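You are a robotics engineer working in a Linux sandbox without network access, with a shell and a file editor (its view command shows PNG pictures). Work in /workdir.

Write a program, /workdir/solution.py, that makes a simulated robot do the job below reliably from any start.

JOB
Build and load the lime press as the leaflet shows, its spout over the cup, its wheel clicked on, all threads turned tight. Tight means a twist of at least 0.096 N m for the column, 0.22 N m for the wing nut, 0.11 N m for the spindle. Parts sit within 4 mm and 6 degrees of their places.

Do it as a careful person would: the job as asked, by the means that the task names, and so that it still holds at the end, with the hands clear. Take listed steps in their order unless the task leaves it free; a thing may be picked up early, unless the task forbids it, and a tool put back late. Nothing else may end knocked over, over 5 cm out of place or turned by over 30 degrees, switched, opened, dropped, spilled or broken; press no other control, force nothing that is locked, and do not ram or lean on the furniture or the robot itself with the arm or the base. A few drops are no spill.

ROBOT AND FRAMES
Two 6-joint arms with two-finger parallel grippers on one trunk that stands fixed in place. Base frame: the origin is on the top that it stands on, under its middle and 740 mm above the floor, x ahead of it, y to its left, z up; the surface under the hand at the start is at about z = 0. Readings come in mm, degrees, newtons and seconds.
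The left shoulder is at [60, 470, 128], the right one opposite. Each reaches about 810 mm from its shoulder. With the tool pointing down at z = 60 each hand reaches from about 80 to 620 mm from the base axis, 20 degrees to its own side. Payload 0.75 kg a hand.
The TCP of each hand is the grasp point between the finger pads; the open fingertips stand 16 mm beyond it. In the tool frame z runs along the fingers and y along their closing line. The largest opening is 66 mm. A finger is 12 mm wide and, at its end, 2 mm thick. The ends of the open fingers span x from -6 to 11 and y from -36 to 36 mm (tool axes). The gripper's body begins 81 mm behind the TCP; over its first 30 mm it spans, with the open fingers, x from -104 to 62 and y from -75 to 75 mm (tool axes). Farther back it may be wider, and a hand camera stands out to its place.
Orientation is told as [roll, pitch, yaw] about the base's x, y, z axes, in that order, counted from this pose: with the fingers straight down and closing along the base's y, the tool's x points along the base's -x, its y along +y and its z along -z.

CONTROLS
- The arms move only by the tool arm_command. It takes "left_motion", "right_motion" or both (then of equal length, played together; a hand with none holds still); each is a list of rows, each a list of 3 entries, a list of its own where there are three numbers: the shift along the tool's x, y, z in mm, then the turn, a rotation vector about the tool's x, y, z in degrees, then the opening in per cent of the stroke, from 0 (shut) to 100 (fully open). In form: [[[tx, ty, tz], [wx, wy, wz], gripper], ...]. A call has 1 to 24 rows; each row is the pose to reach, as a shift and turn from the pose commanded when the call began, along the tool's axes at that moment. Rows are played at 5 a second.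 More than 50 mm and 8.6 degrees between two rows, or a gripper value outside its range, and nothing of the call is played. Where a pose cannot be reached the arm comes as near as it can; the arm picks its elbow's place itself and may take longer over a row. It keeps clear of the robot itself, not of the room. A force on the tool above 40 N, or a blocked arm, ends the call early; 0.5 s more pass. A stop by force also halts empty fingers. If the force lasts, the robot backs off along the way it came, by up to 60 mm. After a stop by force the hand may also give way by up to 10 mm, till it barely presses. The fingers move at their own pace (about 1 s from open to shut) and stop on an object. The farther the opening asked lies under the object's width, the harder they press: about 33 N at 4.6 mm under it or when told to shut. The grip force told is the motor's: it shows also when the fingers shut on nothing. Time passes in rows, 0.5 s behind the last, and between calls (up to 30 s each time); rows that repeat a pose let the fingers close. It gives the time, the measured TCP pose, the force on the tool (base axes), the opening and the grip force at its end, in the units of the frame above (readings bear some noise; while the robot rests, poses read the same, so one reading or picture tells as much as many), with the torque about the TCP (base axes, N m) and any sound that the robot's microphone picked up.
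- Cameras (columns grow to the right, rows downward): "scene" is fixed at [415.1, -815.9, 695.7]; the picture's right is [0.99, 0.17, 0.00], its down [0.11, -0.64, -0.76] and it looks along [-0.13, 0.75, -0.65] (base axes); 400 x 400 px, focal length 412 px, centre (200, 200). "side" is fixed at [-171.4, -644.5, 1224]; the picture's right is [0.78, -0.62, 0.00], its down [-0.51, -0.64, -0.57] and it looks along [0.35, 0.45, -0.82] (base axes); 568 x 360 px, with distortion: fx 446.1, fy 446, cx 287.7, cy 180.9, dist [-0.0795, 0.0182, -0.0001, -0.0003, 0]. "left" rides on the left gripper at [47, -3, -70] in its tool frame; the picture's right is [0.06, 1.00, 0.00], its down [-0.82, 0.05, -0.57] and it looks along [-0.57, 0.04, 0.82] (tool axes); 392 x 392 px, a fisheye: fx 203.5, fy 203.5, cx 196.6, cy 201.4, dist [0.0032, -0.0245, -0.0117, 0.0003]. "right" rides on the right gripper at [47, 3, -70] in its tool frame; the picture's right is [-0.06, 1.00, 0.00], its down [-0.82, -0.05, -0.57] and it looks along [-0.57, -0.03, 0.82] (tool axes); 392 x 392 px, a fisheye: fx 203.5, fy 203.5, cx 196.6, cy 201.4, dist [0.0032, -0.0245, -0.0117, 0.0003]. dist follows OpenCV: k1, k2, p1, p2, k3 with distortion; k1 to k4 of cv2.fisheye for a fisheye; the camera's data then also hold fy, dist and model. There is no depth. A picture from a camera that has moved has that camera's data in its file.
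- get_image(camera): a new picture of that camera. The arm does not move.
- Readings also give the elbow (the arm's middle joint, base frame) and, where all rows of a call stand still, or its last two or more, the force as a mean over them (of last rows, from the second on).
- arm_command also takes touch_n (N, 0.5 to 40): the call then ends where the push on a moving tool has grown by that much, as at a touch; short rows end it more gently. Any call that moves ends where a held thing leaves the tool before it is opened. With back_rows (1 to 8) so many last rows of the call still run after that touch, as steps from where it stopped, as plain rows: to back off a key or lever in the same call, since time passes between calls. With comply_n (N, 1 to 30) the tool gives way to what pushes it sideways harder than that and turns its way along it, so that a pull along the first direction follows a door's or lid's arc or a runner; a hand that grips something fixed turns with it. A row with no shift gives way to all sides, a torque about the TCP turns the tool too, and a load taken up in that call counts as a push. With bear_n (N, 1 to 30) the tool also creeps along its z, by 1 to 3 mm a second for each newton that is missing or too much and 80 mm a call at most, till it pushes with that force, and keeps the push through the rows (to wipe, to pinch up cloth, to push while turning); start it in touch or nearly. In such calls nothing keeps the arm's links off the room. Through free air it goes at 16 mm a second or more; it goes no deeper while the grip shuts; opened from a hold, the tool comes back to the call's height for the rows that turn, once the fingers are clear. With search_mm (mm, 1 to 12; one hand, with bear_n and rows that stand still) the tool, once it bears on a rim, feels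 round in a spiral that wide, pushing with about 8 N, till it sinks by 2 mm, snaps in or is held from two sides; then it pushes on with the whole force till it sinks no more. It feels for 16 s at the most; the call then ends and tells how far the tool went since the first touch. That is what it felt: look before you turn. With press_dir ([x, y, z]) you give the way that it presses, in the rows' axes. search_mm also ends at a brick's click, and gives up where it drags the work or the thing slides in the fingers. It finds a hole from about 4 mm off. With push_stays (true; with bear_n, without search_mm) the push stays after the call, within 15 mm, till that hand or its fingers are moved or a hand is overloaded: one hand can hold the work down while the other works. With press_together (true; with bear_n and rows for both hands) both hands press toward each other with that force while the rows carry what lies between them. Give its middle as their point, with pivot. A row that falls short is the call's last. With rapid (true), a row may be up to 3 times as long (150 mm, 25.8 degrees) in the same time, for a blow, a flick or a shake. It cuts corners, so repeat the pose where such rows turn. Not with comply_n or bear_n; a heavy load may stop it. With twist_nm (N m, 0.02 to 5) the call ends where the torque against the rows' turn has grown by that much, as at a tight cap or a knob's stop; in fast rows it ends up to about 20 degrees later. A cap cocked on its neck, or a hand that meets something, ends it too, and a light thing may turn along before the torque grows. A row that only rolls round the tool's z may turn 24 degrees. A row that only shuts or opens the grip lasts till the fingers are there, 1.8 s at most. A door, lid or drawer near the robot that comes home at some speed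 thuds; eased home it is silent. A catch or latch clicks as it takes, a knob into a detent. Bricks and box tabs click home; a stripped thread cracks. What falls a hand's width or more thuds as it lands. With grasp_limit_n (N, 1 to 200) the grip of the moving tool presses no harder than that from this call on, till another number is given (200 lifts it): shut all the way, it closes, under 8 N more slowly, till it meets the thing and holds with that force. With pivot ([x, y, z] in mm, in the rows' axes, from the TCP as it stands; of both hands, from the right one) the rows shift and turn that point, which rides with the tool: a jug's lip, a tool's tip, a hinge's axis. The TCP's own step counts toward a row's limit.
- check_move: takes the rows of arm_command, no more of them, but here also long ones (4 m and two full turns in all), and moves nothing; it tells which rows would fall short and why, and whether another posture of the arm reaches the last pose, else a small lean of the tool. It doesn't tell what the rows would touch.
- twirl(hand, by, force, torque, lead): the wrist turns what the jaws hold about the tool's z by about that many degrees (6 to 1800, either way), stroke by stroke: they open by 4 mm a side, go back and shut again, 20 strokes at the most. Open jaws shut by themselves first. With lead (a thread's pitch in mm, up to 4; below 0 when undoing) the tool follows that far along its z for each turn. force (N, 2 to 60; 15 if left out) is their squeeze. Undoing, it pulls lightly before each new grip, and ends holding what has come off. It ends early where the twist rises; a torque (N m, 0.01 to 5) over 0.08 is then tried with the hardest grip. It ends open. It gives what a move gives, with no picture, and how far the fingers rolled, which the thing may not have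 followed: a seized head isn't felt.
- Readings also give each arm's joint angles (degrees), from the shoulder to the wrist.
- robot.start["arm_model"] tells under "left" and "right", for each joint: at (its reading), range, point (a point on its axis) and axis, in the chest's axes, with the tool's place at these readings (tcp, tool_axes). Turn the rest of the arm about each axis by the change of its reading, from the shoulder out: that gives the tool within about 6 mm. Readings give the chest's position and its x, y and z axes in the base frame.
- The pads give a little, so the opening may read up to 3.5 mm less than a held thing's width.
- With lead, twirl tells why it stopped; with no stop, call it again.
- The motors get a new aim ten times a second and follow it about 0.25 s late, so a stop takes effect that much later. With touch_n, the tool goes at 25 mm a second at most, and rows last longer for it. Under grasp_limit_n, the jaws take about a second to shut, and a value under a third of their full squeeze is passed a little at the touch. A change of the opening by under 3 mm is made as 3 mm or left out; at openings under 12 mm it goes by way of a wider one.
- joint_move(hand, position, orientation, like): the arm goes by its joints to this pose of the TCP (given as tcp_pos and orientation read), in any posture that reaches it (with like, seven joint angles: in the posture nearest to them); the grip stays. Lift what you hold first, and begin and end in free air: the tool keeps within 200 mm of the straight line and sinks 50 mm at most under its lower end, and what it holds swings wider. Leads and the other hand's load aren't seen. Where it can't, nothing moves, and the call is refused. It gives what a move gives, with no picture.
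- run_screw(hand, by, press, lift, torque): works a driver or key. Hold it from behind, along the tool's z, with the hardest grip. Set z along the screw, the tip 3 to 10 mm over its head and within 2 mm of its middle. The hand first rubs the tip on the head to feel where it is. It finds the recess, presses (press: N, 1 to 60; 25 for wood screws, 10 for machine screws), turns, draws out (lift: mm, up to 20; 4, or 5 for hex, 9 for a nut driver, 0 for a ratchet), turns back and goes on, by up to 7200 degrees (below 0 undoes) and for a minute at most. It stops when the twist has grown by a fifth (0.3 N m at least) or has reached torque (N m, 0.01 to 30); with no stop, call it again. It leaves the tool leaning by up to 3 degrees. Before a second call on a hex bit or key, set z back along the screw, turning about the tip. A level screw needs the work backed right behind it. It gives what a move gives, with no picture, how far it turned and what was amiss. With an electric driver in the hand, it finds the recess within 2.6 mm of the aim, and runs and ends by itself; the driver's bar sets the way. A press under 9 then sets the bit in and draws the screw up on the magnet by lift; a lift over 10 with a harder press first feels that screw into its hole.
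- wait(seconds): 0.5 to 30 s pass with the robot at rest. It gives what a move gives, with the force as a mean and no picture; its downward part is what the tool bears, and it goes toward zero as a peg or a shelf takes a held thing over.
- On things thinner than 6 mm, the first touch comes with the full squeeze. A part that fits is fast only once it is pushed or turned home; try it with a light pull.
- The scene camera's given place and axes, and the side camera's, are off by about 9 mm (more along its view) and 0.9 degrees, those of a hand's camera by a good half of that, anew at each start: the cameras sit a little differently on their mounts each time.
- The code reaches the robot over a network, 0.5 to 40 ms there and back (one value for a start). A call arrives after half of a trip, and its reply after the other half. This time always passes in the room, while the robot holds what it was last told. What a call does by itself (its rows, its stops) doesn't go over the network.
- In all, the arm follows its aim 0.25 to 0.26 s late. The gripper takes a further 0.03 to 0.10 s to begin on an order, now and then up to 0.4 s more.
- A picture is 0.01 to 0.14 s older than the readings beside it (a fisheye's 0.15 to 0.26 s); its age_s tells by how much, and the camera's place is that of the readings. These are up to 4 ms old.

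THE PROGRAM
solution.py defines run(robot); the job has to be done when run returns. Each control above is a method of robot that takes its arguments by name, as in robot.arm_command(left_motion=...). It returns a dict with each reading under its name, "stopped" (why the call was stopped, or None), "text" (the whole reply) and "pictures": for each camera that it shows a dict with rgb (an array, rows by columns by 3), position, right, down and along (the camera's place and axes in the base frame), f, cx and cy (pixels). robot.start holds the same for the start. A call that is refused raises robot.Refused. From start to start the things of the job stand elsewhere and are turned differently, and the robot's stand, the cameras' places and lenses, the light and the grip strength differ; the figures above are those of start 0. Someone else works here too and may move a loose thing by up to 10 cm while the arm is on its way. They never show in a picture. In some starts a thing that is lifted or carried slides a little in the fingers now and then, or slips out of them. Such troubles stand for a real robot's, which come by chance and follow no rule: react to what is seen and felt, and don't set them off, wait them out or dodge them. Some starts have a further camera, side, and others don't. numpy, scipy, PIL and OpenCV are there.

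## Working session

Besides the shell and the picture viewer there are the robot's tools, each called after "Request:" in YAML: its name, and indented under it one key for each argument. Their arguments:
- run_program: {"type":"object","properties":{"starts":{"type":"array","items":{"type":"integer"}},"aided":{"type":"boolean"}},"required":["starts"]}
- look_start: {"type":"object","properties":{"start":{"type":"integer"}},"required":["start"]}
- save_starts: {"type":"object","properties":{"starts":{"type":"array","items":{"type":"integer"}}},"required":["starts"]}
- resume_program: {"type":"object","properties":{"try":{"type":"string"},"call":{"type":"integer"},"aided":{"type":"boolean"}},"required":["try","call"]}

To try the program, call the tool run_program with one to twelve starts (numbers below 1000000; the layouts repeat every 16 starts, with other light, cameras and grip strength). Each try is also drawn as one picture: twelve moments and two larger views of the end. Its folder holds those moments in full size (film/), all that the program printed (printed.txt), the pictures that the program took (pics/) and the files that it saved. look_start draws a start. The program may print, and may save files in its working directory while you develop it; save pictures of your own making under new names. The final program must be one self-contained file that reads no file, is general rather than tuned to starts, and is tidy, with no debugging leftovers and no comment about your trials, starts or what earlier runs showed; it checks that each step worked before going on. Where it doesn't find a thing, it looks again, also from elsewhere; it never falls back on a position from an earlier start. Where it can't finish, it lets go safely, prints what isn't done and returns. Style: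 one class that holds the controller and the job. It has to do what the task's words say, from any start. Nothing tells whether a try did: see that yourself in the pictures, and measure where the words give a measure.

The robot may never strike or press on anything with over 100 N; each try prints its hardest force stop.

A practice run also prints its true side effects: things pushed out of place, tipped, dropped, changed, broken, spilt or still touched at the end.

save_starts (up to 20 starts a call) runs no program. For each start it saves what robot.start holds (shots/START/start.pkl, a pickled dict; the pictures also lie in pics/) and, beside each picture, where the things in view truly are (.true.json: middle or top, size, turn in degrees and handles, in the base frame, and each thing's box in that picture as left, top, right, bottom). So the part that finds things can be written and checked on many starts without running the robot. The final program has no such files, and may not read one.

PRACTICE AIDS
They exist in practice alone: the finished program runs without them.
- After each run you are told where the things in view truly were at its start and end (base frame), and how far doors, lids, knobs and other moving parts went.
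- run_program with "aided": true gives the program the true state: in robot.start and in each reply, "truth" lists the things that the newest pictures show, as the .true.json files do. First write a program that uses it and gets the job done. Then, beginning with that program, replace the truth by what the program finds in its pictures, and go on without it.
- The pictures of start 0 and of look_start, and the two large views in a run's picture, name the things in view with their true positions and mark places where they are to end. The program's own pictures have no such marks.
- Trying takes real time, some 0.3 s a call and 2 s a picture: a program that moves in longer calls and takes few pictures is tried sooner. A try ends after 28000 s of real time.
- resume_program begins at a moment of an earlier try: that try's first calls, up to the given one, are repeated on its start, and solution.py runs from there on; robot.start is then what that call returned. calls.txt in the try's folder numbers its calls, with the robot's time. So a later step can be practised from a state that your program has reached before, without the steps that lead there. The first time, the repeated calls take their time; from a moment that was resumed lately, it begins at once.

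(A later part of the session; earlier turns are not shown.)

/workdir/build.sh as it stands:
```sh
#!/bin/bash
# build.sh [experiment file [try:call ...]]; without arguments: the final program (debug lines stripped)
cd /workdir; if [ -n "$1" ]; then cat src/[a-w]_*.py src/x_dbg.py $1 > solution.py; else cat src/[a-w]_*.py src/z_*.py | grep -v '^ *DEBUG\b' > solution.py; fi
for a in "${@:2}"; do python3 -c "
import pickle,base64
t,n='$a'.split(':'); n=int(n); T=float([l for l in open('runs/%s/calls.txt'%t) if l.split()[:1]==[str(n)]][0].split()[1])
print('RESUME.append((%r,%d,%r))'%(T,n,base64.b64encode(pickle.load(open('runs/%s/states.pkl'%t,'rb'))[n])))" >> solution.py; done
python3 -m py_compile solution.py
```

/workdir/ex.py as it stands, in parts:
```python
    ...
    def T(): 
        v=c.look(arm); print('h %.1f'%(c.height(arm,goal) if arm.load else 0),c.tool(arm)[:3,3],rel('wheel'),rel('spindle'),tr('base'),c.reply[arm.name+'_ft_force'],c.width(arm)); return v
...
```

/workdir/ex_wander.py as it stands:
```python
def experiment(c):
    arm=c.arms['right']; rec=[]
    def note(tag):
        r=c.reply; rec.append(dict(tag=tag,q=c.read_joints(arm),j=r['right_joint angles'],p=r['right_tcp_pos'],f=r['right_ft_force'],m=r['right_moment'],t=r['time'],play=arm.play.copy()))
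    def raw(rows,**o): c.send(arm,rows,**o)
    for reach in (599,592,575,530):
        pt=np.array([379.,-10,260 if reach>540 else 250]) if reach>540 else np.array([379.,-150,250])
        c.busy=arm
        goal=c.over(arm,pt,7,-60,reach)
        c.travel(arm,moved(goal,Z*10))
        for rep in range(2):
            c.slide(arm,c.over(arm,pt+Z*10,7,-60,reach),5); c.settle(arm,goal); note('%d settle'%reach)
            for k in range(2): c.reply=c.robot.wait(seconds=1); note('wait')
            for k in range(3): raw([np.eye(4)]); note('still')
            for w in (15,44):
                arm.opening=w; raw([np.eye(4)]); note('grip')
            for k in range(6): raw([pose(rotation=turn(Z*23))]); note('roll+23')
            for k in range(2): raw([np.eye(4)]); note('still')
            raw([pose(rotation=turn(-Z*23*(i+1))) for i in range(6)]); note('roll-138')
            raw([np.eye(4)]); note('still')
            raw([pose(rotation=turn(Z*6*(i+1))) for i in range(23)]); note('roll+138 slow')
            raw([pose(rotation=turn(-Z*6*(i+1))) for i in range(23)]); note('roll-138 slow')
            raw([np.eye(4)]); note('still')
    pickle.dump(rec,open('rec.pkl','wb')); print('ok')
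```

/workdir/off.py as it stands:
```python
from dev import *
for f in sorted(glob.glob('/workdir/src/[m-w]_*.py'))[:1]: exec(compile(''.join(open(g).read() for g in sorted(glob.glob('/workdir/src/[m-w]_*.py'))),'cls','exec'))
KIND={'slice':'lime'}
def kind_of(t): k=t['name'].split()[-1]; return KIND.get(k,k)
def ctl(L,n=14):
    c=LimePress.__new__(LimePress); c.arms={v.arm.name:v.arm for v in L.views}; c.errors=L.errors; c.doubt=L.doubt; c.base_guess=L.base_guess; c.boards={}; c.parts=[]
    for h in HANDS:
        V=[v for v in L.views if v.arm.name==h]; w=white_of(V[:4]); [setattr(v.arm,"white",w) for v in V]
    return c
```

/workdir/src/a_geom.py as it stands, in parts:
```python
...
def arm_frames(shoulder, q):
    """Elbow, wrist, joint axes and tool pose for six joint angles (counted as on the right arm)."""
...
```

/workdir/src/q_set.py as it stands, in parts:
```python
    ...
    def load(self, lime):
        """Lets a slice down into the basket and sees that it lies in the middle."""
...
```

Request:
run_program:
  starts: [0]
  aided: true

```text
start 0: the program ran to its end; ended at 2 s after 1 calls; force stops 0; side effects: none; picture: runs/038_start0/film.png
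truly, at the start (base frame, mm): red press base middle [306.0, -30.0, 30.0], turned -90.0 degrees; blue juice cup middle [201.0, 385.0, 18.0], turned -132.0 degrees; juice pan middle [424.0, 347.0, 21.0], turned -123.0 degrees; black drain disc middle [278.0, 328.0, 14.0], turned -166.0 degrees; steel basket middle [445.0, 132.0, 41.0], turned 180.0 degrees; lime slice middle [122.0, 271.0, 6.0], turned -13.0 degrees; lime slice middle [226.0, 148.0, 16.0], turned 130.0 degrees; wooden plunger middle [313.0, 165.0, 38.0], turned -90.0 degrees; red crossbar middle [349.0, -286.0, 31.0], turned -89.0 degrees; washer middle [282.0, -199.0, 22.0], turned -89.0 degrees; washer middle [222.0, -200.0, 22.0], turned -89.0 degrees; column middle [418.0, -201.0, 94.0], turned -89.0 degrees; wing nut middle [387.0, -327.0, 18.0], turned 55.0 degrees; column middle [418.0, -260.0, 94.0], turned -89.0 degrees; wing nut middle [192.0, -387.0, 18.0], turned -53.0 degrees; spindle middle [544.0, -387.0, 12.0], turned -58.0 degrees
truly, at the end (base frame, mm): red press base middle [306.0, -30.0, 30.0], turned -90.0 degrees; blue juice cup middle [201.0, 385.0, 18.0], turned -132.0 degrees; juice pan middle [424.0, 347.0, 21.0], turned -123.0 degrees; black drain disc middle [278.0, 328.0, 14.0], turned -166.0 degrees; steel basket middle [445.0, 132.0, 41.0], turned 180.0 degrees; lime slice middle [122.0, 271.0, 6.0], turned -13.0 degrees; lime slice middle [226.0, 148.0, 16.0], turned 130.0 degrees; wooden plunger middle [313.0, 165.0, 38.0], turned -90.0 degrees; red crossbar middle [349.0, -286.0, 31.0], turned -89.0 degrees; washer middle [282.0, -199.0, 22.0], turned -89.0 degrees; washer middle [222.0, -200.0, 22.0], turned -89.0 degrees; column middle [418.0, -201.0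, 94.0], turned -89.0 degrees; wing nut middle [387.0, -327.0, 18.0], turned 55.0 degrees; column middle [418.0, -260.0, 94.0], turned -89.0 degrees; wing nut middle [192.0, -387.0, 18.0], turned -53.0 degrees; spindle middle [544.0, -387.0, 12.0], turned -58.0 degrees
  [1 2s] right hand out of reach, approached as far as the arm can: row 8 (row 8: the arm would meet the other arm; short by 4.0 mm and 3.0 degrees)
Traceback (most recent call last):
  File "solution.py", line 2699, in run
    try: experiment(c)
         ~~~~~~~~~~^^^
  File "solution.py", line 2711, in experiment
    c.travel(arm,moved(goal,Z*10))
    ~~~~~~~~^^^^^^^^^^^^^^^^^^^^^^
  File "solution.py", line 1376, in travel
    raise Trouble(f"the {arm.name} arm has been stopped on its way")
<run_path>.Trouble: the right arm has been stopped on its way
```

```bash
cd /workdir && sed -i "s/    for reach in (599,592,575,530):/    c.park(c.arms['left'])\n    for reach in (599,592,575,530):/" ex_wander.py && ./build.sh ex_wander.py
```

```text
(no output)
```

Request:
run_program:
  starts: [0]
  aided: true

```text
start 0: the program ran to its end; ended at 265 s after 198 calls; force stops 0; side effects: none; picture: runs/039_start0/film.png
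truly, at the start (base frame, mm): red press base middle [306.0, -30.0, 30.0], turned -90.0 degrees; blue juice cup middle [201.0, 385.0, 18.0], turned -132.0 degrees; juice pan middle [424.0, 347.0, 21.0], turned -123.0 degrees; black drain disc middle [278.0, 328.0, 14.0], turned -166.0 degrees; steel basket middle [445.0, 132.0, 41.0], turned 180.0 degrees; lime slice middle [122.0, 271.0, 6.0], turned -13.0 degrees; lime slice middle [226.0, 148.0, 16.0], turned 130.0 degrees; wooden plunger middle [313.0, 165.0, 38.0], turned -90.0 degrees; red crossbar middle [349.0, -286.0, 31.0], turned -89.0 degrees; washer middle [282.0, -199.0, 22.0], turned -89.0 degrees; washer middle [222.0, -200.0, 22.0], turned -89.0 degrees; column middle [418.0, -201.0, 94.0], turned -89.0 degrees; wing nut middle [387.0, -327.0, 18.0], turned 55.0 degrees; column middle [418.0, -260.0, 94.0], turned -89.0 degrees; wing nut middle [192.0, -387.0, 18.0], turned -53.0 degrees; spindle middle [544.0, -387.0, 12.0], turned -58.0 degrees
truly, at the end (base frame, mm): red press base middle [306.0, -30.0, 30.0], turned -90.0 degrees; blue juice cup middle [201.0, 385.0, 18.0], turned -132.0 degrees; juice pan middle [424.0, 347.0, 21.0], turned -123.0 degrees; black drain disc middle [278.0, 328.0, 14.0], turned -166.0 degrees; steel basket middle [445.0, 132.0, 41.0], turned 180.0 degrees; lime slice middle [122.0, 271.0, 6.0], turned -13.0 degrees; lime slice middle [226.0, 148.0, 16.0], turned 130.0 degrees; wooden plunger middle [313.0, 165.0, 38.0], turned -90.0 degrees; red crossbar middle [349.0, -286.0, 31.0], turned -89.0 degrees; washer middle [282.0, -199.0, 22.0], turned -89.0 degrees; washer middle [222.0, -200.0, 22.0], turned -89.0 degrees; column middle [418.0, -201.0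, 94.0], turned -89.0 degrees; wing nut middle [387.0, -327.0, 18.0], turned 55.0 degrees; column middle [418.0, -260.0, 94.0], turned -89.0 degrees; wing nut middle [192.0, -387.0, 18.0], turned -53.0 degrees; spindle middle [544.0, -387.0, 12.0], turned -58.0 degrees
ok
```

```bash
cd /workdir && cat > t81.py <<'E'
from off import *
import sys
rec=pickle.load(open(sys.argv[1]+'/rec.pkl','rb')); sh=np.array([60,-470,128.])
np.set_printoptions(precision=2,suppress=True,linewidth=200,floatmode='fixed',sign=' ')
for r in rec[int(sys.argv[2]):int(sys.argv[3])]:
    q=r['q']; el,wr,ax,T=arm_frames(sh,q); p=T[:3,3]; piv=[sh,sh,el,wr,wr,wr]
    tau=np.array([a@(np.cross(p-o,r['f'])/1000+np.array(r['m'])) for a,o in zip(ax,piv)])
    if 'settle' in r['tag']: q0=q; p0=p; print(r['tag'],'q',q,'play',r['play'])
    print('  %-14s'%r['tag'],'dz %5.1f'%(p-p0)[2],'dq',(q-q0)[:5],'tau',tau[:5])
E
python3 t81.py runs/039_start0 0 42;python3 t81.py runs/039_start0 126 147
```

```text
599 settle q [ 55.24  34.85  31.78  -0.01  95.65 -60.18] play [-0.25  0.63 -0.60 -0.22  0.25  0.41]
  599 settle     dz   0.0 dq [ 0.00  0.00  0.00  0.00  0.00] tau [ 0.04  0.14  0.60  0.04  0.69]
  wait           dz   0.6 dq [-0.01 -0.12  0.13  0.04 -0.14] tau [ 0.42  1.32  1.51  0.15  1.06]
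  wait           dz   0.8 dq [-0.03 -0.02 -0.09  0.04 -0.02] tau [ 0.32  1.16  1.53  0.11  1.21]
  still          dz   0.9 dq [-0.03 -0.00 -0.15  0.04  0.02] tau [ 0.25  0.90  1.19  0.11  0.94]
  still          dz   1.3 dq [-0.06  0.10 -0.42  0.05  0.19] tau [ 0.24  0.98  1.47  0.08  1.25]
  still          dz   3.5 dq [ 0.00  0.53 -1.66 -0.08  1.05] tau [-0.07  0.63  1.31 -0.01  1.31]
  grip           dz   1.2 dq [-0.07  0.40 -0.90  0.06  0.24] tau [-0.43 -0.95 -1.11 -0.19 -0.82]
  grip           dz   1.2 dq [-0.08  0.63 -1.37  0.03  0.60] tau [ 0.22  0.30 -0.03  0.10 -0.27]
  roll+23        dz   2.3 dq [-0.10  0.62 -1.57 -0.06  0.81] tau [ 0.30 -0.49 -0.39  0.08 -0.16]
  roll+23        dz   1.3 dq [-0.08  0.66 -1.44 -0.08  0.72] tau [ 0.05  0.20  0.53  0.00  0.56]
  roll+23        dz   1.4 dq [-0.11  0.62 -1.39  0.12  0.68] tau [ 0.44  0.86  1.04  0.12  0.81]
  roll+23        dz   2.3 dq [-0.06  0.83 -1.98  0.04  1.12] tau [ 0.38  0.90  1.20  0.11  0.98]
  roll+23        dz   1.8 dq [-0.06  0.51 -1.22  0.08  0.39] tau [-0.13 -0.65 -0.88 -0.05 -0.71]
  roll+23        dz   2.0 dq [-0.08  0.53 -1.33  0.03  0.63] tau [-0.17 -0.45 -0.33 -0.10 -0.10]
  still          dz   1.6 dq [-0.11  0.45 -1.07  0.08  0.27] tau [-0.15  0.07 -0.62 -0.06 -0.87]
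  still          dz   1.5 dq [-0.11  0.43 -1.01  0.08  0.23] tau [ 0.17 -0.25 -0.64  0.02 -0.67]
  roll-138       dz   0.8 dq [-0.08  0.88 -1.74 -0.08  0.76] tau [ 0.06  0.62  0.54  0.04  0.27]
  still          dz   0.7 dq [-0.11  0.70 -1.39 -0.05  0.59] tau [ 0.48  0.48  0.85  0.21  0.79]
  roll+138 slow  dz   2.3 dq [-0.15  0.86 -1.99  0.01  0.87] tau [ 0.37 -0.10  0.04  0.15  0.10]
  roll-138 slow  dz   0.2 dq [-0.16  0.91 -1.70  0.12  0.81] tau [ 0.03  0.24  0.05 -0.01 -0.13]
  still          dz   0.2 dq [-0.16  0.88 -1.65  0.16  0.79] tau [-0.03  0.00  0.07 -0.04  0.09]
599 settle q [ 55.30  34.71  31.79   0.06  95.60 -59.96] play [-0.31  0.63 -0.60  0.13  0.25  0.32]
  599 settle     dz   0.0 dq [ 0.00  0.00  0.00  0.00  0.00] tau [ 0.07  0.07  0.31  0.04  0.36]
  wait           dz  -0.2 dq [-0.09  0.06 -0.07  0.13  0.05] tau [ 0.18 -0.24  0.19  0.04  0.41]
  wait           dz  -0.4 dq [-0.11  0.00  0.07  0.14 -0.03] tau [ 0.29  0.13  0.45  0.07  0.49]
  still          dz  -0.5 dq [-0.11 -0.02  0.13  0.14 -0.07] tau [-0.10 -0.35  0.21 -0.09  0.52]
  still          dz  -0.5 dq [-0.13  0.11 -0.10  0.14  0.03] tau [-0.04 -0.07  0.08 -0.04  0.15]
  still          dz  -0.6 dq [-0.10  0.18 -0.21  0.05  0.12] tau [-0.19  0.01  0.28 -0.09  0.36]
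  grip           dz  -2.3 dq [-0.12  0.45 -0.45  0.20  0.57] tau [ 0.52  1.35  1.68  0.16  1.28]
  grip           dz  -2.1 dq [-0.12  0.41 -0.43  0.08  0.64] tau [-0.15  0.64  1.25 -0.06  1.20]
  roll+23        dz  -2.2 dq [-0.10  0.24 -0.08 -0.02  0.35] tau [ 0.00  0.33  0.44 -0.01  0.36]
  roll+23        dz  -2.7 dq [-0.13  0.67 -0.82  0.22  0.97] tau [ 0.58  1.26  1.50  0.16  1.12]
  roll+23        dz  -3.3 dq [-0.15  0.68 -0.71  0.16  0.80] tau [ 0.01  0.81  1.17  0.01  0.98]
  roll+23        dz  -3.5 dq [-0.13  1.04 -1.35  0.08  1.21] tau [ 0.07  0.77  1.33  0.03  1.23]
  roll+23        dz  -6.3 dq [-0.12  1.05 -0.76  0.16  0.44] tau [-0.03 -0.55 -0.70 -0.04 -0.55]
  roll+23        dz  -5.4 dq [-0.16  0.92 -0.72  0.26  0.59] tau [ 0.07 -0.53 -0.88  0.01 -0.79]
  still          dz  -6.3 dq [-0.13  0.93 -0.54  0.25  0.43] tau [-0.28 -0.24 -0.88 -0.15 -0.98]
  still          dz  -6.4 dq [-0.14  0.87 -0.41  0.26  0.36] tau [ 0.31 -0.49 -0.94  0.07 -0.89]
  roll-138       dz  -5.3 dq [-0.18  1.18 -1.23  0.17  1.00] tau [ 0.57  0.40  0.61  0.19  0.53]
  still          dz  -5.4 dq [-0.18  1.00 -0.90  0.17  0.89] tau [-0.40  0.21  0.70 -0.12  0.78]
  roll+138 slow  dz  -4.1 dq [-0.18  1.09 -1.27  0.29  0.90] tau [ 0.09 -0.41 -0.48  0.02 -0.36]
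  roll-138 slow  dz  -5.9 dq [-0.19  1.04 -0.89  0.15  0.89] tau [ 0.10 -0.03 -0.16  0.00 -0.17]
  still          dz  -5.9 dq [-0.18  0.88 -0.57  0.12  0.65] tau [-0.05  0.31 -0.13 -0.03 -0.36]
530 settle q [ 45.10  11.63  69.50   0.01  88.98 -60.23] play [ 0.05  0.45 -0.40  0.08 -0.07 -0.13]
  530 settle     dz   0.0 dq [ 0.00  0.00  0.00  0.00  0.00] tau [-0.02  0.30  1.09 -0.00  0.75]
  wait           dz   0.2 dq [ 0.03 -0.01 -0.01 -0.04 -0.06] tau [ 0.06  0.59  1.44 -0.00  0.92]
  wait           dz   0.4 dq [ 0.03  0.04 -0.12 -0.04 -0.00] tau [ 0.12  0.51  1.24  0.07  0.78]
  still          dz   0.5 dq [-0.01  0.04 -0.13  0.05 -0.04] tau [ 0.41  0.28  1.18  0.18  0.83]
  still          dz   0.6 dq [-0.03  0.07 -0.20  0.06 -0.01] tau [ 0.11  0.68  1.16  0.02  0.60]
  still          dz   0.6 dq [ 0.01  0.02 -0.12  0.00 -0.13] tau [-0.26  0.93  1.47 -0.13  0.73]
  grip           dz   0.9 dq [ 0.01  0.15 -0.36  0.15  0.03] tau [ 0.06  0.56  1.46  0.02  0.90]
  grip           dz   1.0 dq [-0.00  0.13 -0.35  0.24 -0.01] tau [ 0.17  0.29  1.00  0.10  0.71]
  roll+23        dz   1.1 dq [ 0.02  0.10 -0.30  0.12 -0.24] tau [-0.18  0.78  0.65 -0.09  0.10]
  roll+23        dz   1.4 dq [ 0.02  0.20 -0.50  0.06 -0.17] tau [ 0.37 -0.26 -0.48  0.15 -0.24]
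  roll+23        dz   1.4 dq [ 0.07  0.19 -0.47  0.02 -0.23] tau [ 0.04  0.11  0.11  0.03  0.05]
  roll+23        dz   1.2 dq [ 0.09  0.16 -0.42  0.03 -0.03] tau [-0.06  0.28  0.81 -0.01  0.49]
  roll+23        dz   1.3 dq [ 0.08  0.20 -0.49  0.09 -0.08] tau [ 0.00  0.16  0.62 -0.02  0.42]
  roll+23        dz   1.3 dq [ 0.07  0.18 -0.46  0.03 -0.07] tau [ 0.29  0.48  0.85  0.12  0.44]
  still          dz   1.3 dq [ 0.10  0.21 -0.51 -0.01  0.06] tau [ 0.09  0.26  0.85  0.08  0.54]
  still          dz   1.3 dq [ 0.10  0.21 -0.51 -0.01  0.06] tau [ 0.23  0.33  0.97  0.15  0.58]
  roll-138       dz   1.3 dq [ 0.11  0.20 -0.50 -0.03  0.08] tau [ 0.07 -0.50 -0.11  0.05  0.21]
  still          dz   1.4 dq [ 0.09  0.22 -0.54  0.02 -0.04] tau [ 0.19 -0.21 -0.20  0.10 -0.03]
  roll+138 slow  dz   1.4 dq [ 0.12  0.26 -0.59  0.08 -0.12] tau [ 0.02 -0.18 -0.28 -0.07 -0.10]
  roll-138 slow  dz   1.4 dq [ 0.11  0.21 -0.50  0.02 -0.20] tau [ 0.19  0.24 -0.02  0.15 -0.12]
  still          dz   1.4 dq [ 0.12  0.25 -0.56 -0.05 -0.13] tau [ 0.01 -0.48 -0.26  0.00  0.05]
```

```bash
cd /workdir && cat > t81.py <<'E'
from off import *
import sys
rec=pickle.load(open(sys.argv[1]+'/rec.pkl','rb')); sh=np.array([60,-470,128.])
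np.set_printoptions(precision=1,suppress=True,linewidth=200,floatmode='fixed',sign=' ')
for r in rec[int(sys.argv[2]):int(sys.argv[3])]:
    q=np.delete(r['j'],2); p=np.array(r['p'])
    if 'settle' in r['tag']: q0=q; p0=p; print(r['tag'],'j',q,'q',r['q'])
    print('  %-14s'%r['tag'],'dp',(p-p0),'dj',(q-q0)[:5],'q-j',(r['q']-q)[:5],'F',np.array(r['f']))
E
python3 t81.py runs/039_start0 0 63;python3 t81.py runs/039_start0 126 147
```

```text
599 settle j [ 55.3  35.0  31.5  -0.1  95.7 -60.2] q [ 55.2  34.8  31.8  -0.0  95.6 -60.2]
  599 settle     dp [ 0.0  0.0  0.0] dj [ 0.0  0.0  0.0  0.0  0.0] q-j [-0.1 -0.2  0.3  0.1 -0.1] F [-1.9 -2.7 -1.1]
  wait           dp [ 0.0  0.0  0.6] dj [ 0.0  0.1 -0.2  0.0  0.1] q-j [-0.1 -0.4  0.6  0.1 -0.3] F [-3.3 -3.5 -3.7]
  wait           dp [ 0.2  0.0  0.8] dj [-0.1  0.1 -0.3  0.0  0.1] q-j [ 0.0 -0.3  0.5  0.1 -0.2] F [-3.5 -4.1 -3.5]
  still          dp [ 0.2  0.0  0.9] dj [-0.1  0.1 -0.3  0.0  0.1] q-j [ 0.0 -0.3  0.4  0.1 -0.1] F [-2.8 -3.3 -2.8]
  still          dp [ 0.4 -0.1  1.3] dj [-0.1  0.2 -0.5  0.0  0.3] q-j [-0.0 -0.3  0.4  0.1 -0.2] F [-3.7 -4.6 -3.4]
  still          dp [ 0.1 -0.3  3.5] dj [-0.1  0.6 -1.7  0.0  1.1] q-j [ 0.0 -0.2  0.3  0.0 -0.1] F [-3.4 -5.2 -2.8]
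  grip           dp [ 1.1  0.8  1.2] dj [-0.1  0.7 -1.4  0.1  0.6] q-j [-0.0 -0.5  0.8  0.0 -0.4] F [ 2.8  2.5  2.7]
  grip           dp [ 1.3  0.6  1.2] dj [-0.1  0.7 -1.5  0.0  0.7] q-j [-0.0 -0.2  0.4  0.1 -0.2] F [ 0.5  1.2 -0.3]
  roll+23        dp [ 1.4 -0.1  2.3] dj [-0.1  0.8 -1.8  0.0  0.9] q-j [-0.1 -0.3  0.5  0.0 -0.1] F [ 0.1  0.9  1.2]
  roll+23        dp [ 1.4  0.2  1.3] dj [-0.1  0.8 -1.8  0.0  1.0] q-j [-0.0 -0.3  0.6  0.0 -0.3] F [-1.6 -2.2 -1.1]
  roll+23        dp [ 1.1  0.4  1.4] dj [-0.1  0.8 -1.8  0.2  1.0] q-j [-0.1 -0.3  0.7  0.0 -0.4] F [-2.5 -2.3 -2.3]
  roll+23        dp [ 0.8  0.3  2.3] dj [-0.1  0.9 -2.1  0.1  1.3] q-j [-0.0 -0.2  0.4  0.0 -0.2] F [-3.0 -3.3 -2.8]
  roll+23        dp [ 1.1  1.0  1.8] dj [-0.1  0.7 -1.5  0.3  0.6] q-j [-0.0 -0.3  0.6 -0.1 -0.3] F [ 2.1  2.6  2.1]
  roll+23        dp [ 1.0  0.3  2.0] dj [-0.1  0.7 -1.7  0.2  0.8] q-j [-0.0 -0.3  0.7 -0.1 -0.2] F [ 0.6  0.3  1.1]
  still          dp [ 1.5  0.8  1.6] dj [-0.2  0.7 -1.4  0.2  0.5] q-j [ 0.0 -0.4  0.6 -0.0 -0.3] F [ 2.8  3.5  1.1]
  still          dp [ 1.5  0.8  1.5] dj [-0.2  0.7 -1.4  0.2  0.5] q-j [ 0.0 -0.4  0.7 -0.0 -0.3] F [ 1.7  2.9  1.4]
  roll-138       dp [ 1.9  0.8  0.8] dj [-0.2  0.8 -1.6  0.0  0.7] q-j [ 0.1 -0.1  0.1  0.0  0.0] F [-0.9 -1.0 -1.6]
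  still          dp [ 1.8  0.5  0.7] dj [-0.2  0.8 -1.6  0.0  0.8] q-j [ 0.0 -0.3  0.5  0.0 -0.3] F [-2.9 -2.6 -1.9]
  roll+138 slow  dp [ 2.1  0.5  2.3] dj [-0.2  1.0 -2.2  0.1  1.0] q-j [-0.0 -0.3  0.5  0.0 -0.2] F [-0.9 -0.3 -0.1]
  roll-138 slow  dp [ 1.8  0.7  0.2] dj [-0.2  1.0 -1.8  0.1  0.9] q-j [-0.0 -0.2  0.4  0.1 -0.1] F [ 0.2  0.5 -0.4]
  still          dp [ 1.7  0.7  0.2] dj [-0.2  1.0 -1.7  0.2  0.9] q-j [-0.0 -0.3  0.3  0.0 -0.2] F [-0.3 -0.3 -0.1]
599 settle j [ 55.3  35.0  31.2   0.1  95.8 -60.0] q [ 55.3  34.7  31.8   0.1  95.6 -60.0]
  599 settle     dp [ 0.0  0.0  0.0] dj [ 0.0  0.0  0.0  0.0  0.0] q-j [-0.0 -0.3  0.6 -0.0 -0.2] F [-1.1 -1.4 -0.6]
  wait           dp [ 0.4 -0.2 -0.2] dj [-0.1  0.0  0.0  0.0  0.0] q-j [ 0.0 -0.2  0.5  0.1 -0.2] F [-1.5 -1.7 -0.2]
  wait           dp [ 0.5 -0.3 -0.4] dj [-0.1  0.1  0.0  0.0  0.0] q-j [-0.0 -0.4  0.7  0.1 -0.2] F [-1.8 -1.7 -0.9]
  still          dp [ 0.5 -0.3 -0.5] dj [-0.1  0.1  0.0  0.0  0.0] q-j [-0.0 -0.4  0.7  0.1 -0.3] F [-1.4 -2.4 -0.1]
  still          dp [ 0.8 -0.2 -0.5] dj [-0.1  0.1  0.0  0.0  0.1] q-j [-0.0 -0.3  0.5  0.1 -0.3] F [-0.4 -0.7 -0.1]
  still          dp [ 0.8 -0.2 -0.6] dj [-0.1  0.1  0.0  0.0  0.1] q-j [ 0.0 -0.2  0.4  0.0 -0.2] F [-0.7 -1.7 -0.5]
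  grip           dp [ 0.3 -0.5 -2.3] dj [-0.1  0.4 -0.2  0.1  0.5] q-j [-0.0 -0.2  0.3  0.1 -0.1] F [-4.0 -4.3 -4.0]
  grip           dp [ 0.4 -1.0 -2.1] dj [-0.1  0.4 -0.4  0.0  0.6] q-j [-0.0 -0.3  0.6  0.0 -0.2] F [-3.0 -4.9 -2.7]
  roll+23        dp [ 0.6 -1.0 -2.2] dj [-0.1  0.3 -0.2  0.0  0.5] q-j [-0.0 -0.4  0.7 -0.1 -0.4] F [-0.8 -1.2 -0.9]
  roll+23        dp [ 0.1 -0.8 -2.7] dj [-0.1  0.8 -0.9  0.1  1.1] q-j [-0.0 -0.4  0.7  0.1 -0.3] F [-3.6 -3.4 -3.5]
  roll+23        dp [ 0.7 -0.6 -3.3] dj [-0.1  0.8 -0.8  0.1  0.9] q-j [-0.1 -0.4  0.7  0.0 -0.3] F [-2.6 -3.8 -2.7]
  roll+23        dp [ 0.9 -0.4 -3.5] dj [-0.1  1.1 -1.4  0.1  1.3] q-j [-0.0 -0.4  0.6 -0.1 -0.3] F [-3.4 -4.7 -2.9]
  roll+23        dp [ 1.7  1.3 -6.3] dj [-0.1  1.0 -0.5  0.2  0.4] q-j [-0.0 -0.2  0.3 -0.1 -0.2] F [ 1.4  2.0  1.6]
  roll+23        dp [ 1.2  0.6 -5.4] dj [-0.1  0.9 -0.6  0.2  0.6] q-j [-0.1 -0.3  0.5  0.0 -0.2] F [ 2.1  3.2  2.0]
  still          dp [ 1.2  1.0 -6.3] dj [-0.1  0.9 -0.4  0.2  0.4] q-j [-0.0 -0.3  0.4  0.0 -0.2] F [ 3.2  3.7  1.7]
  still          dp [ 1.2  0.9 -6.4] dj [-0.1  0.9 -0.4  0.2  0.4] q-j [-0.0 -0.3  0.6  0.0 -0.2] F [ 2.0  3.8  2.0]
  roll-138       dp [ 1.6  0.2 -5.3] dj [-0.2  1.1 -0.9  0.1  0.9] q-j [ 0.0 -0.2  0.3  0.0 -0.1] F [-2.3 -1.5 -1.4]
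  still          dp [ 1.3 -0.2 -5.4] dj [-0.2  1.1 -1.0  0.1  1.1] q-j [ 0.0 -0.4  0.7  0.0 -0.4] F [-1.6 -3.4 -1.3]
  roll+138 slow  dp [ 1.3  0.6 -4.1] dj [-0.2  1.0 -1.1  0.3  0.8] q-j [ 0.0 -0.2  0.4 -0.1 -0.1] F [ 0.9  1.4  1.2]
  roll-138 slow  dp [ 1.5 -0.2 -5.9] dj [-0.2  1.0 -0.7  0.0  0.8] q-j [ 0.0 -0.3  0.4  0.1 -0.1] F [ 0.4  1.0  0.4]
  still          dp [ 1.5 -0.2 -5.9] dj [-0.2  1.0 -0.7  0.0  0.8] q-j [ 0.0 -0.4  0.7  0.1 -0.4] F [ 1.3  1.8  0.1]
592 settle j [ 55.4  32.0  37.4  -0.4  91.0 -60.0] q [ 55.3  31.7  37.7  -0.3  90.8 -60.0]
  592 settle     dp [ 0.0  0.0  0.0] dj [ 0.0  0.0  0.0  0.0  0.0] q-j [-0.1 -0.3  0.3  0.1 -0.2] F [-0.7 -0.8  0.9]
  wait           dp [ 0.1  0.0 -0.3] dj [-0.1  0.0  0.0  0.0  0.0] q-j [ 0.1 -0.2  0.3  0.0 -0.2] F [ 0.0 -0.6 -0.5]
  wait           dp [ 0.3 -0.1 -0.6] dj [-0.1  0.0  0.0  0.0  0.0] q-j [ 0.0 -0.3  0.4 -0.0 -0.2] F [-0.4 -1.0  0.3]
  still          dp [ 0.4 -0.2 -0.7] dj [-0.1  0.0  0.0  0.0  0.0] q-j [ 0.0 -0.2  0.2  0.1 -0.1] F [-0.9 -1.2  0.5]
  still          dp [ 0.4 -0.2 -0.8] dj [-0.1  0.0  0.0  0.0  0.0] q-j [ 0.0 -0.2  0.3  0.1 -0.1] F [ 0.3 -1.2 -0.5]
  still          dp [ 0.4 -0.2 -0.9] dj [-0.1  0.0  0.0  0.0  0.0] q-j [ 0.0 -0.2  0.3  0.1 -0.1] F [-0.6 -0.6  0.5]
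  grip           dp [ 0.2 -0.2 -1.1] dj [-0.1  0.0  0.0  0.1  0.0] q-j [-0.0 -0.2  0.4  0.1 -0.1] F [-1.6 -1.4  0.0]
  grip           dp [ 0.3  0.6 -4.5] dj [-0.1 -0.1  0.8  0.1 -0.6] q-j [ 0.0 -0.1  0.3  0.0 -0.1] F [ 1.7  3.0  1.7]
  roll+23        dp [-0.5 -1.0 -3.9] dj [-0.1  0.0  0.6  0.1  0.1] q-j [ 0.0 -0.3  0.5 -0.0 -0.3] F [-0.8 -1.5  0.0]
  roll+23        dp [-0.1 -0.5 -3.7] dj [-0.1  0.0  0.5  0.1 -0.1] q-j [ 0.0 -0.2  0.3 -0.0 -0.1] F [-2.4 -2.9 -0.3]
  roll+23        dp [-0.6 -1.0 -3.5] dj [-0.1  0.1  0.3  0.2  0.3] q-j [ 0.0 -0.2  0.3 -0.1 -0.1] F [-2.5 -5.1 -3.2]
  roll+23        dp [-0.1  0.3 -3.4] dj [-0.1  0.0  0.4  0.2 -0.2] q-j [ 0.0 -0.2  0.4  0.0 -0.2] F [-0.3  0.0  1.0]
  roll+23        dp [-0.2 -0.1 -3.6] dj [-0.1  0.0  0.4  0.2 -0.1] q-j [ 0.0 -0.2  0.4 -0.1 -0.2] F [ 0.5  1.2  0.5]
  roll+23        dp [ 0.3  0.6 -6.5] dj [-0.1 -0.1  1.2  0.2 -0.8] q-j [ 0.0 -0.3  0.5 -0.0 -0.3] F [ 2.7  3.8  3.1]
  still          dp [ 0.0 -0.3 -6.8] dj [-0.1  0.0  1.0  0.2 -0.4] q-j [ 0.0 -0.2  0.3 -0.1 -0.1] F [-1.7 -2.5 -2.6]
  still          dp [ 0.0 -0.3 -6.7] dj [-0.1  0.0  1.0  0.2 -0.4] q-j [ 0.0 -0.2  0.3 -0.1 -0.1] F [-1.6 -2.5 -2.0]
  roll-138       dp [-0.1 -0.5 -6.0] dj [-0.1  0.0  0.8  0.1 -0.2] q-j [ 0.0 -0.1  0.3  0.0 -0.1] F [-1.4 -2.4 -1.8]
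  still          dp [ 0.0 -0.5 -5.9] dj [-0.1  0.0  0.8  0.1 -0.2] q-j [-0.0 -0.1  0.3  0.0 -0.1] F [-2.9 -2.3 -1.5]
  roll+138 slow  dp [-0.2 -1.0 -5.8] dj [-0.1  0.1  0.7  0.2  0.0] q-j [-0.0 -0.3  0.3 -0.1 -0.1] F [-2.0 -3.8 -3.1]
  roll-138 slow  dp [ 0.6 -0.6 -4.7] dj [-0.1  0.0  0.7  0.0 -0.3] q-j [-0.1 -0.3  0.4  0.1 -0.2] F [ 1.1  2.9  2.3]
  still          dp [ 0.7 -0.3 -4.7] dj [-0.1  0.0  0.7  0.0 -0.4] q-j [-0.0 -0.3  0.4  0.1 -0.2] F [ 2.3  2.7  2.4]
530 settle j [ 45.1  11.8  69.3   0.0  89.0 -60.3] q [ 45.1  11.6  69.5   0.0  89.0 -60.2]
  530 settle     dp [ 0.0  0.0  0.0] dj [ 0.0  0.0  0.0  0.0  0.0] q-j [ 0.0 -0.2  0.2  0.0 -0.0] F [-2.5 -2.5 -1.7]
  wait           dp [ 0.1  0.2  0.2] dj [ 0.0  0.0 -0.1  0.0  0.0] q-j [ 0.0 -0.2  0.3 -0.0 -0.1] F [-3.0 -2.7 -2.4]
  wait           dp [ 0.2  0.4  0.4] dj [ 0.0  0.0 -0.1  0.0  0.0] q-j [ 0.0 -0.1  0.2 -0.0 -0.0] F [-2.7 -2.2 -2.1]
  still          dp [ 0.3  0.5  0.5] dj [ 0.0  0.0 -0.2  0.0  0.0] q-j [-0.0 -0.1  0.3  0.1 -0.1] F [-3.5 -2.1 -1.8]
  still          dp [ 0.5  0.5  0.6] dj [ 0.0  0.0 -0.2  0.0  0.0] q-j [-0.0 -0.1  0.2  0.1 -0.0] F [-2.1 -1.7 -2.3]
  still          dp [ 0.5  0.6  0.6] dj [ 0.0  0.1 -0.2  0.0  0.0] q-j [ 0.0 -0.2  0.3  0.0 -0.1] F [-1.9 -2.6 -3.0]
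  grip           dp [ 0.4  1.3  0.9] dj [ 0.0  0.1 -0.3  0.1  0.0] q-j [ 0.0 -0.1  0.1  0.1  0.0] F [-3.2 -2.9 -2.6]
  grip           dp [ 0.3  1.5  1.0] dj [ 0.0  0.1 -0.4  0.2  0.0] q-j [ 0.0 -0.1  0.2  0.1 -0.0] F [-2.5 -2.0 -1.5]
  roll+23        dp [ 0.9  1.7  1.1] dj [ 0.0  0.1 -0.4  0.1 -0.1] q-j [ 0.0 -0.2  0.3  0.0 -0.2] F [ 0.1 -0.6 -1.9]
  roll+23        dp [ 1.4  1.9  1.4] dj [ 0.0  0.2 -0.5  0.0 -0.1] q-j [ 0.0 -0.2  0.2  0.1 -0.1] F [ 0.3  1.4  1.0]
  roll+23        dp [ 1.3  2.2  1.4] dj [ 0.1  0.2 -0.5  0.1 -0.2] q-j [-0.0 -0.2  0.2 -0.1 -0.1] F [-0.1  0.0 -0.2]
  roll+23        dp [ 0.5  1.7  1.2] dj [ 0.1  0.2 -0.5  0.1  0.1] q-j [-0.0 -0.2  0.3 -0.1 -0.1] F [-1.6 -2.0 -1.5]
  roll+23        dp [ 0.7  2.1  1.3] dj [ 0.1  0.2 -0.5  0.1  0.0] q-j [-0.0 -0.2  0.2  0.0 -0.1] F [-1.4 -1.5 -1.0]
  roll+23        dp [ 0.8  1.8  1.3] dj [ 0.1  0.2 -0.5  0.1  0.0] q-j [-0.0 -0.2  0.2 -0.1 -0.1] F [-1.8 -1.1 -1.7]
  still          dp [ 0.6  1.7  1.3] dj [ 0.1  0.2 -0.5  0.1  0.1] q-j [ 0.0 -0.2  0.2 -0.1 -0.1] F [-2.0 -1.9 -1.5]
  still          dp [ 0.6  1.7  1.3] dj [ 0.1  0.2 -0.5  0.1  0.1] q-j [ 0.0 -0.2  0.2 -0.1 -0.1] F [-2.4 -1.9 -1.8]
  roll-138       dp [ 0.5  1.6  1.3] dj [ 0.1  0.2 -0.6  0.0  0.2] q-j [ 0.0 -0.2  0.3 -0.0 -0.1] F [-0.9 -0.5  0.9]
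  still          dp [ 0.9  2.0  1.4] dj [ 0.1  0.2 -0.5  0.0  0.0] q-j [-0.0 -0.1  0.2  0.0 -0.1] F [-0.1  0.4  0.6]
  roll+138 slow  dp [ 0.9  2.7  1.4] dj [ 0.1  0.2 -0.6  0.1 -0.1] q-j [ 0.0 -0.1  0.2 -0.0 -0.0] F [ 0.5  0.4  0.7]
  roll-138 slow  dp [ 1.1  2.4  1.4] dj [ 0.1  0.3 -0.6  0.0 -0.1] q-j [ 0.0 -0.3  0.3  0.0 -0.1] F [ 0.2  1.0 -0.2]
  still          dp [ 1.2  2.3  1.4] dj [ 0.1  0.3 -0.6 -0.1 -0.1] q-j [ 0.0 -0.2  0.2  0.1 -0.0] F [-0.3 -0.2  1.0]
```

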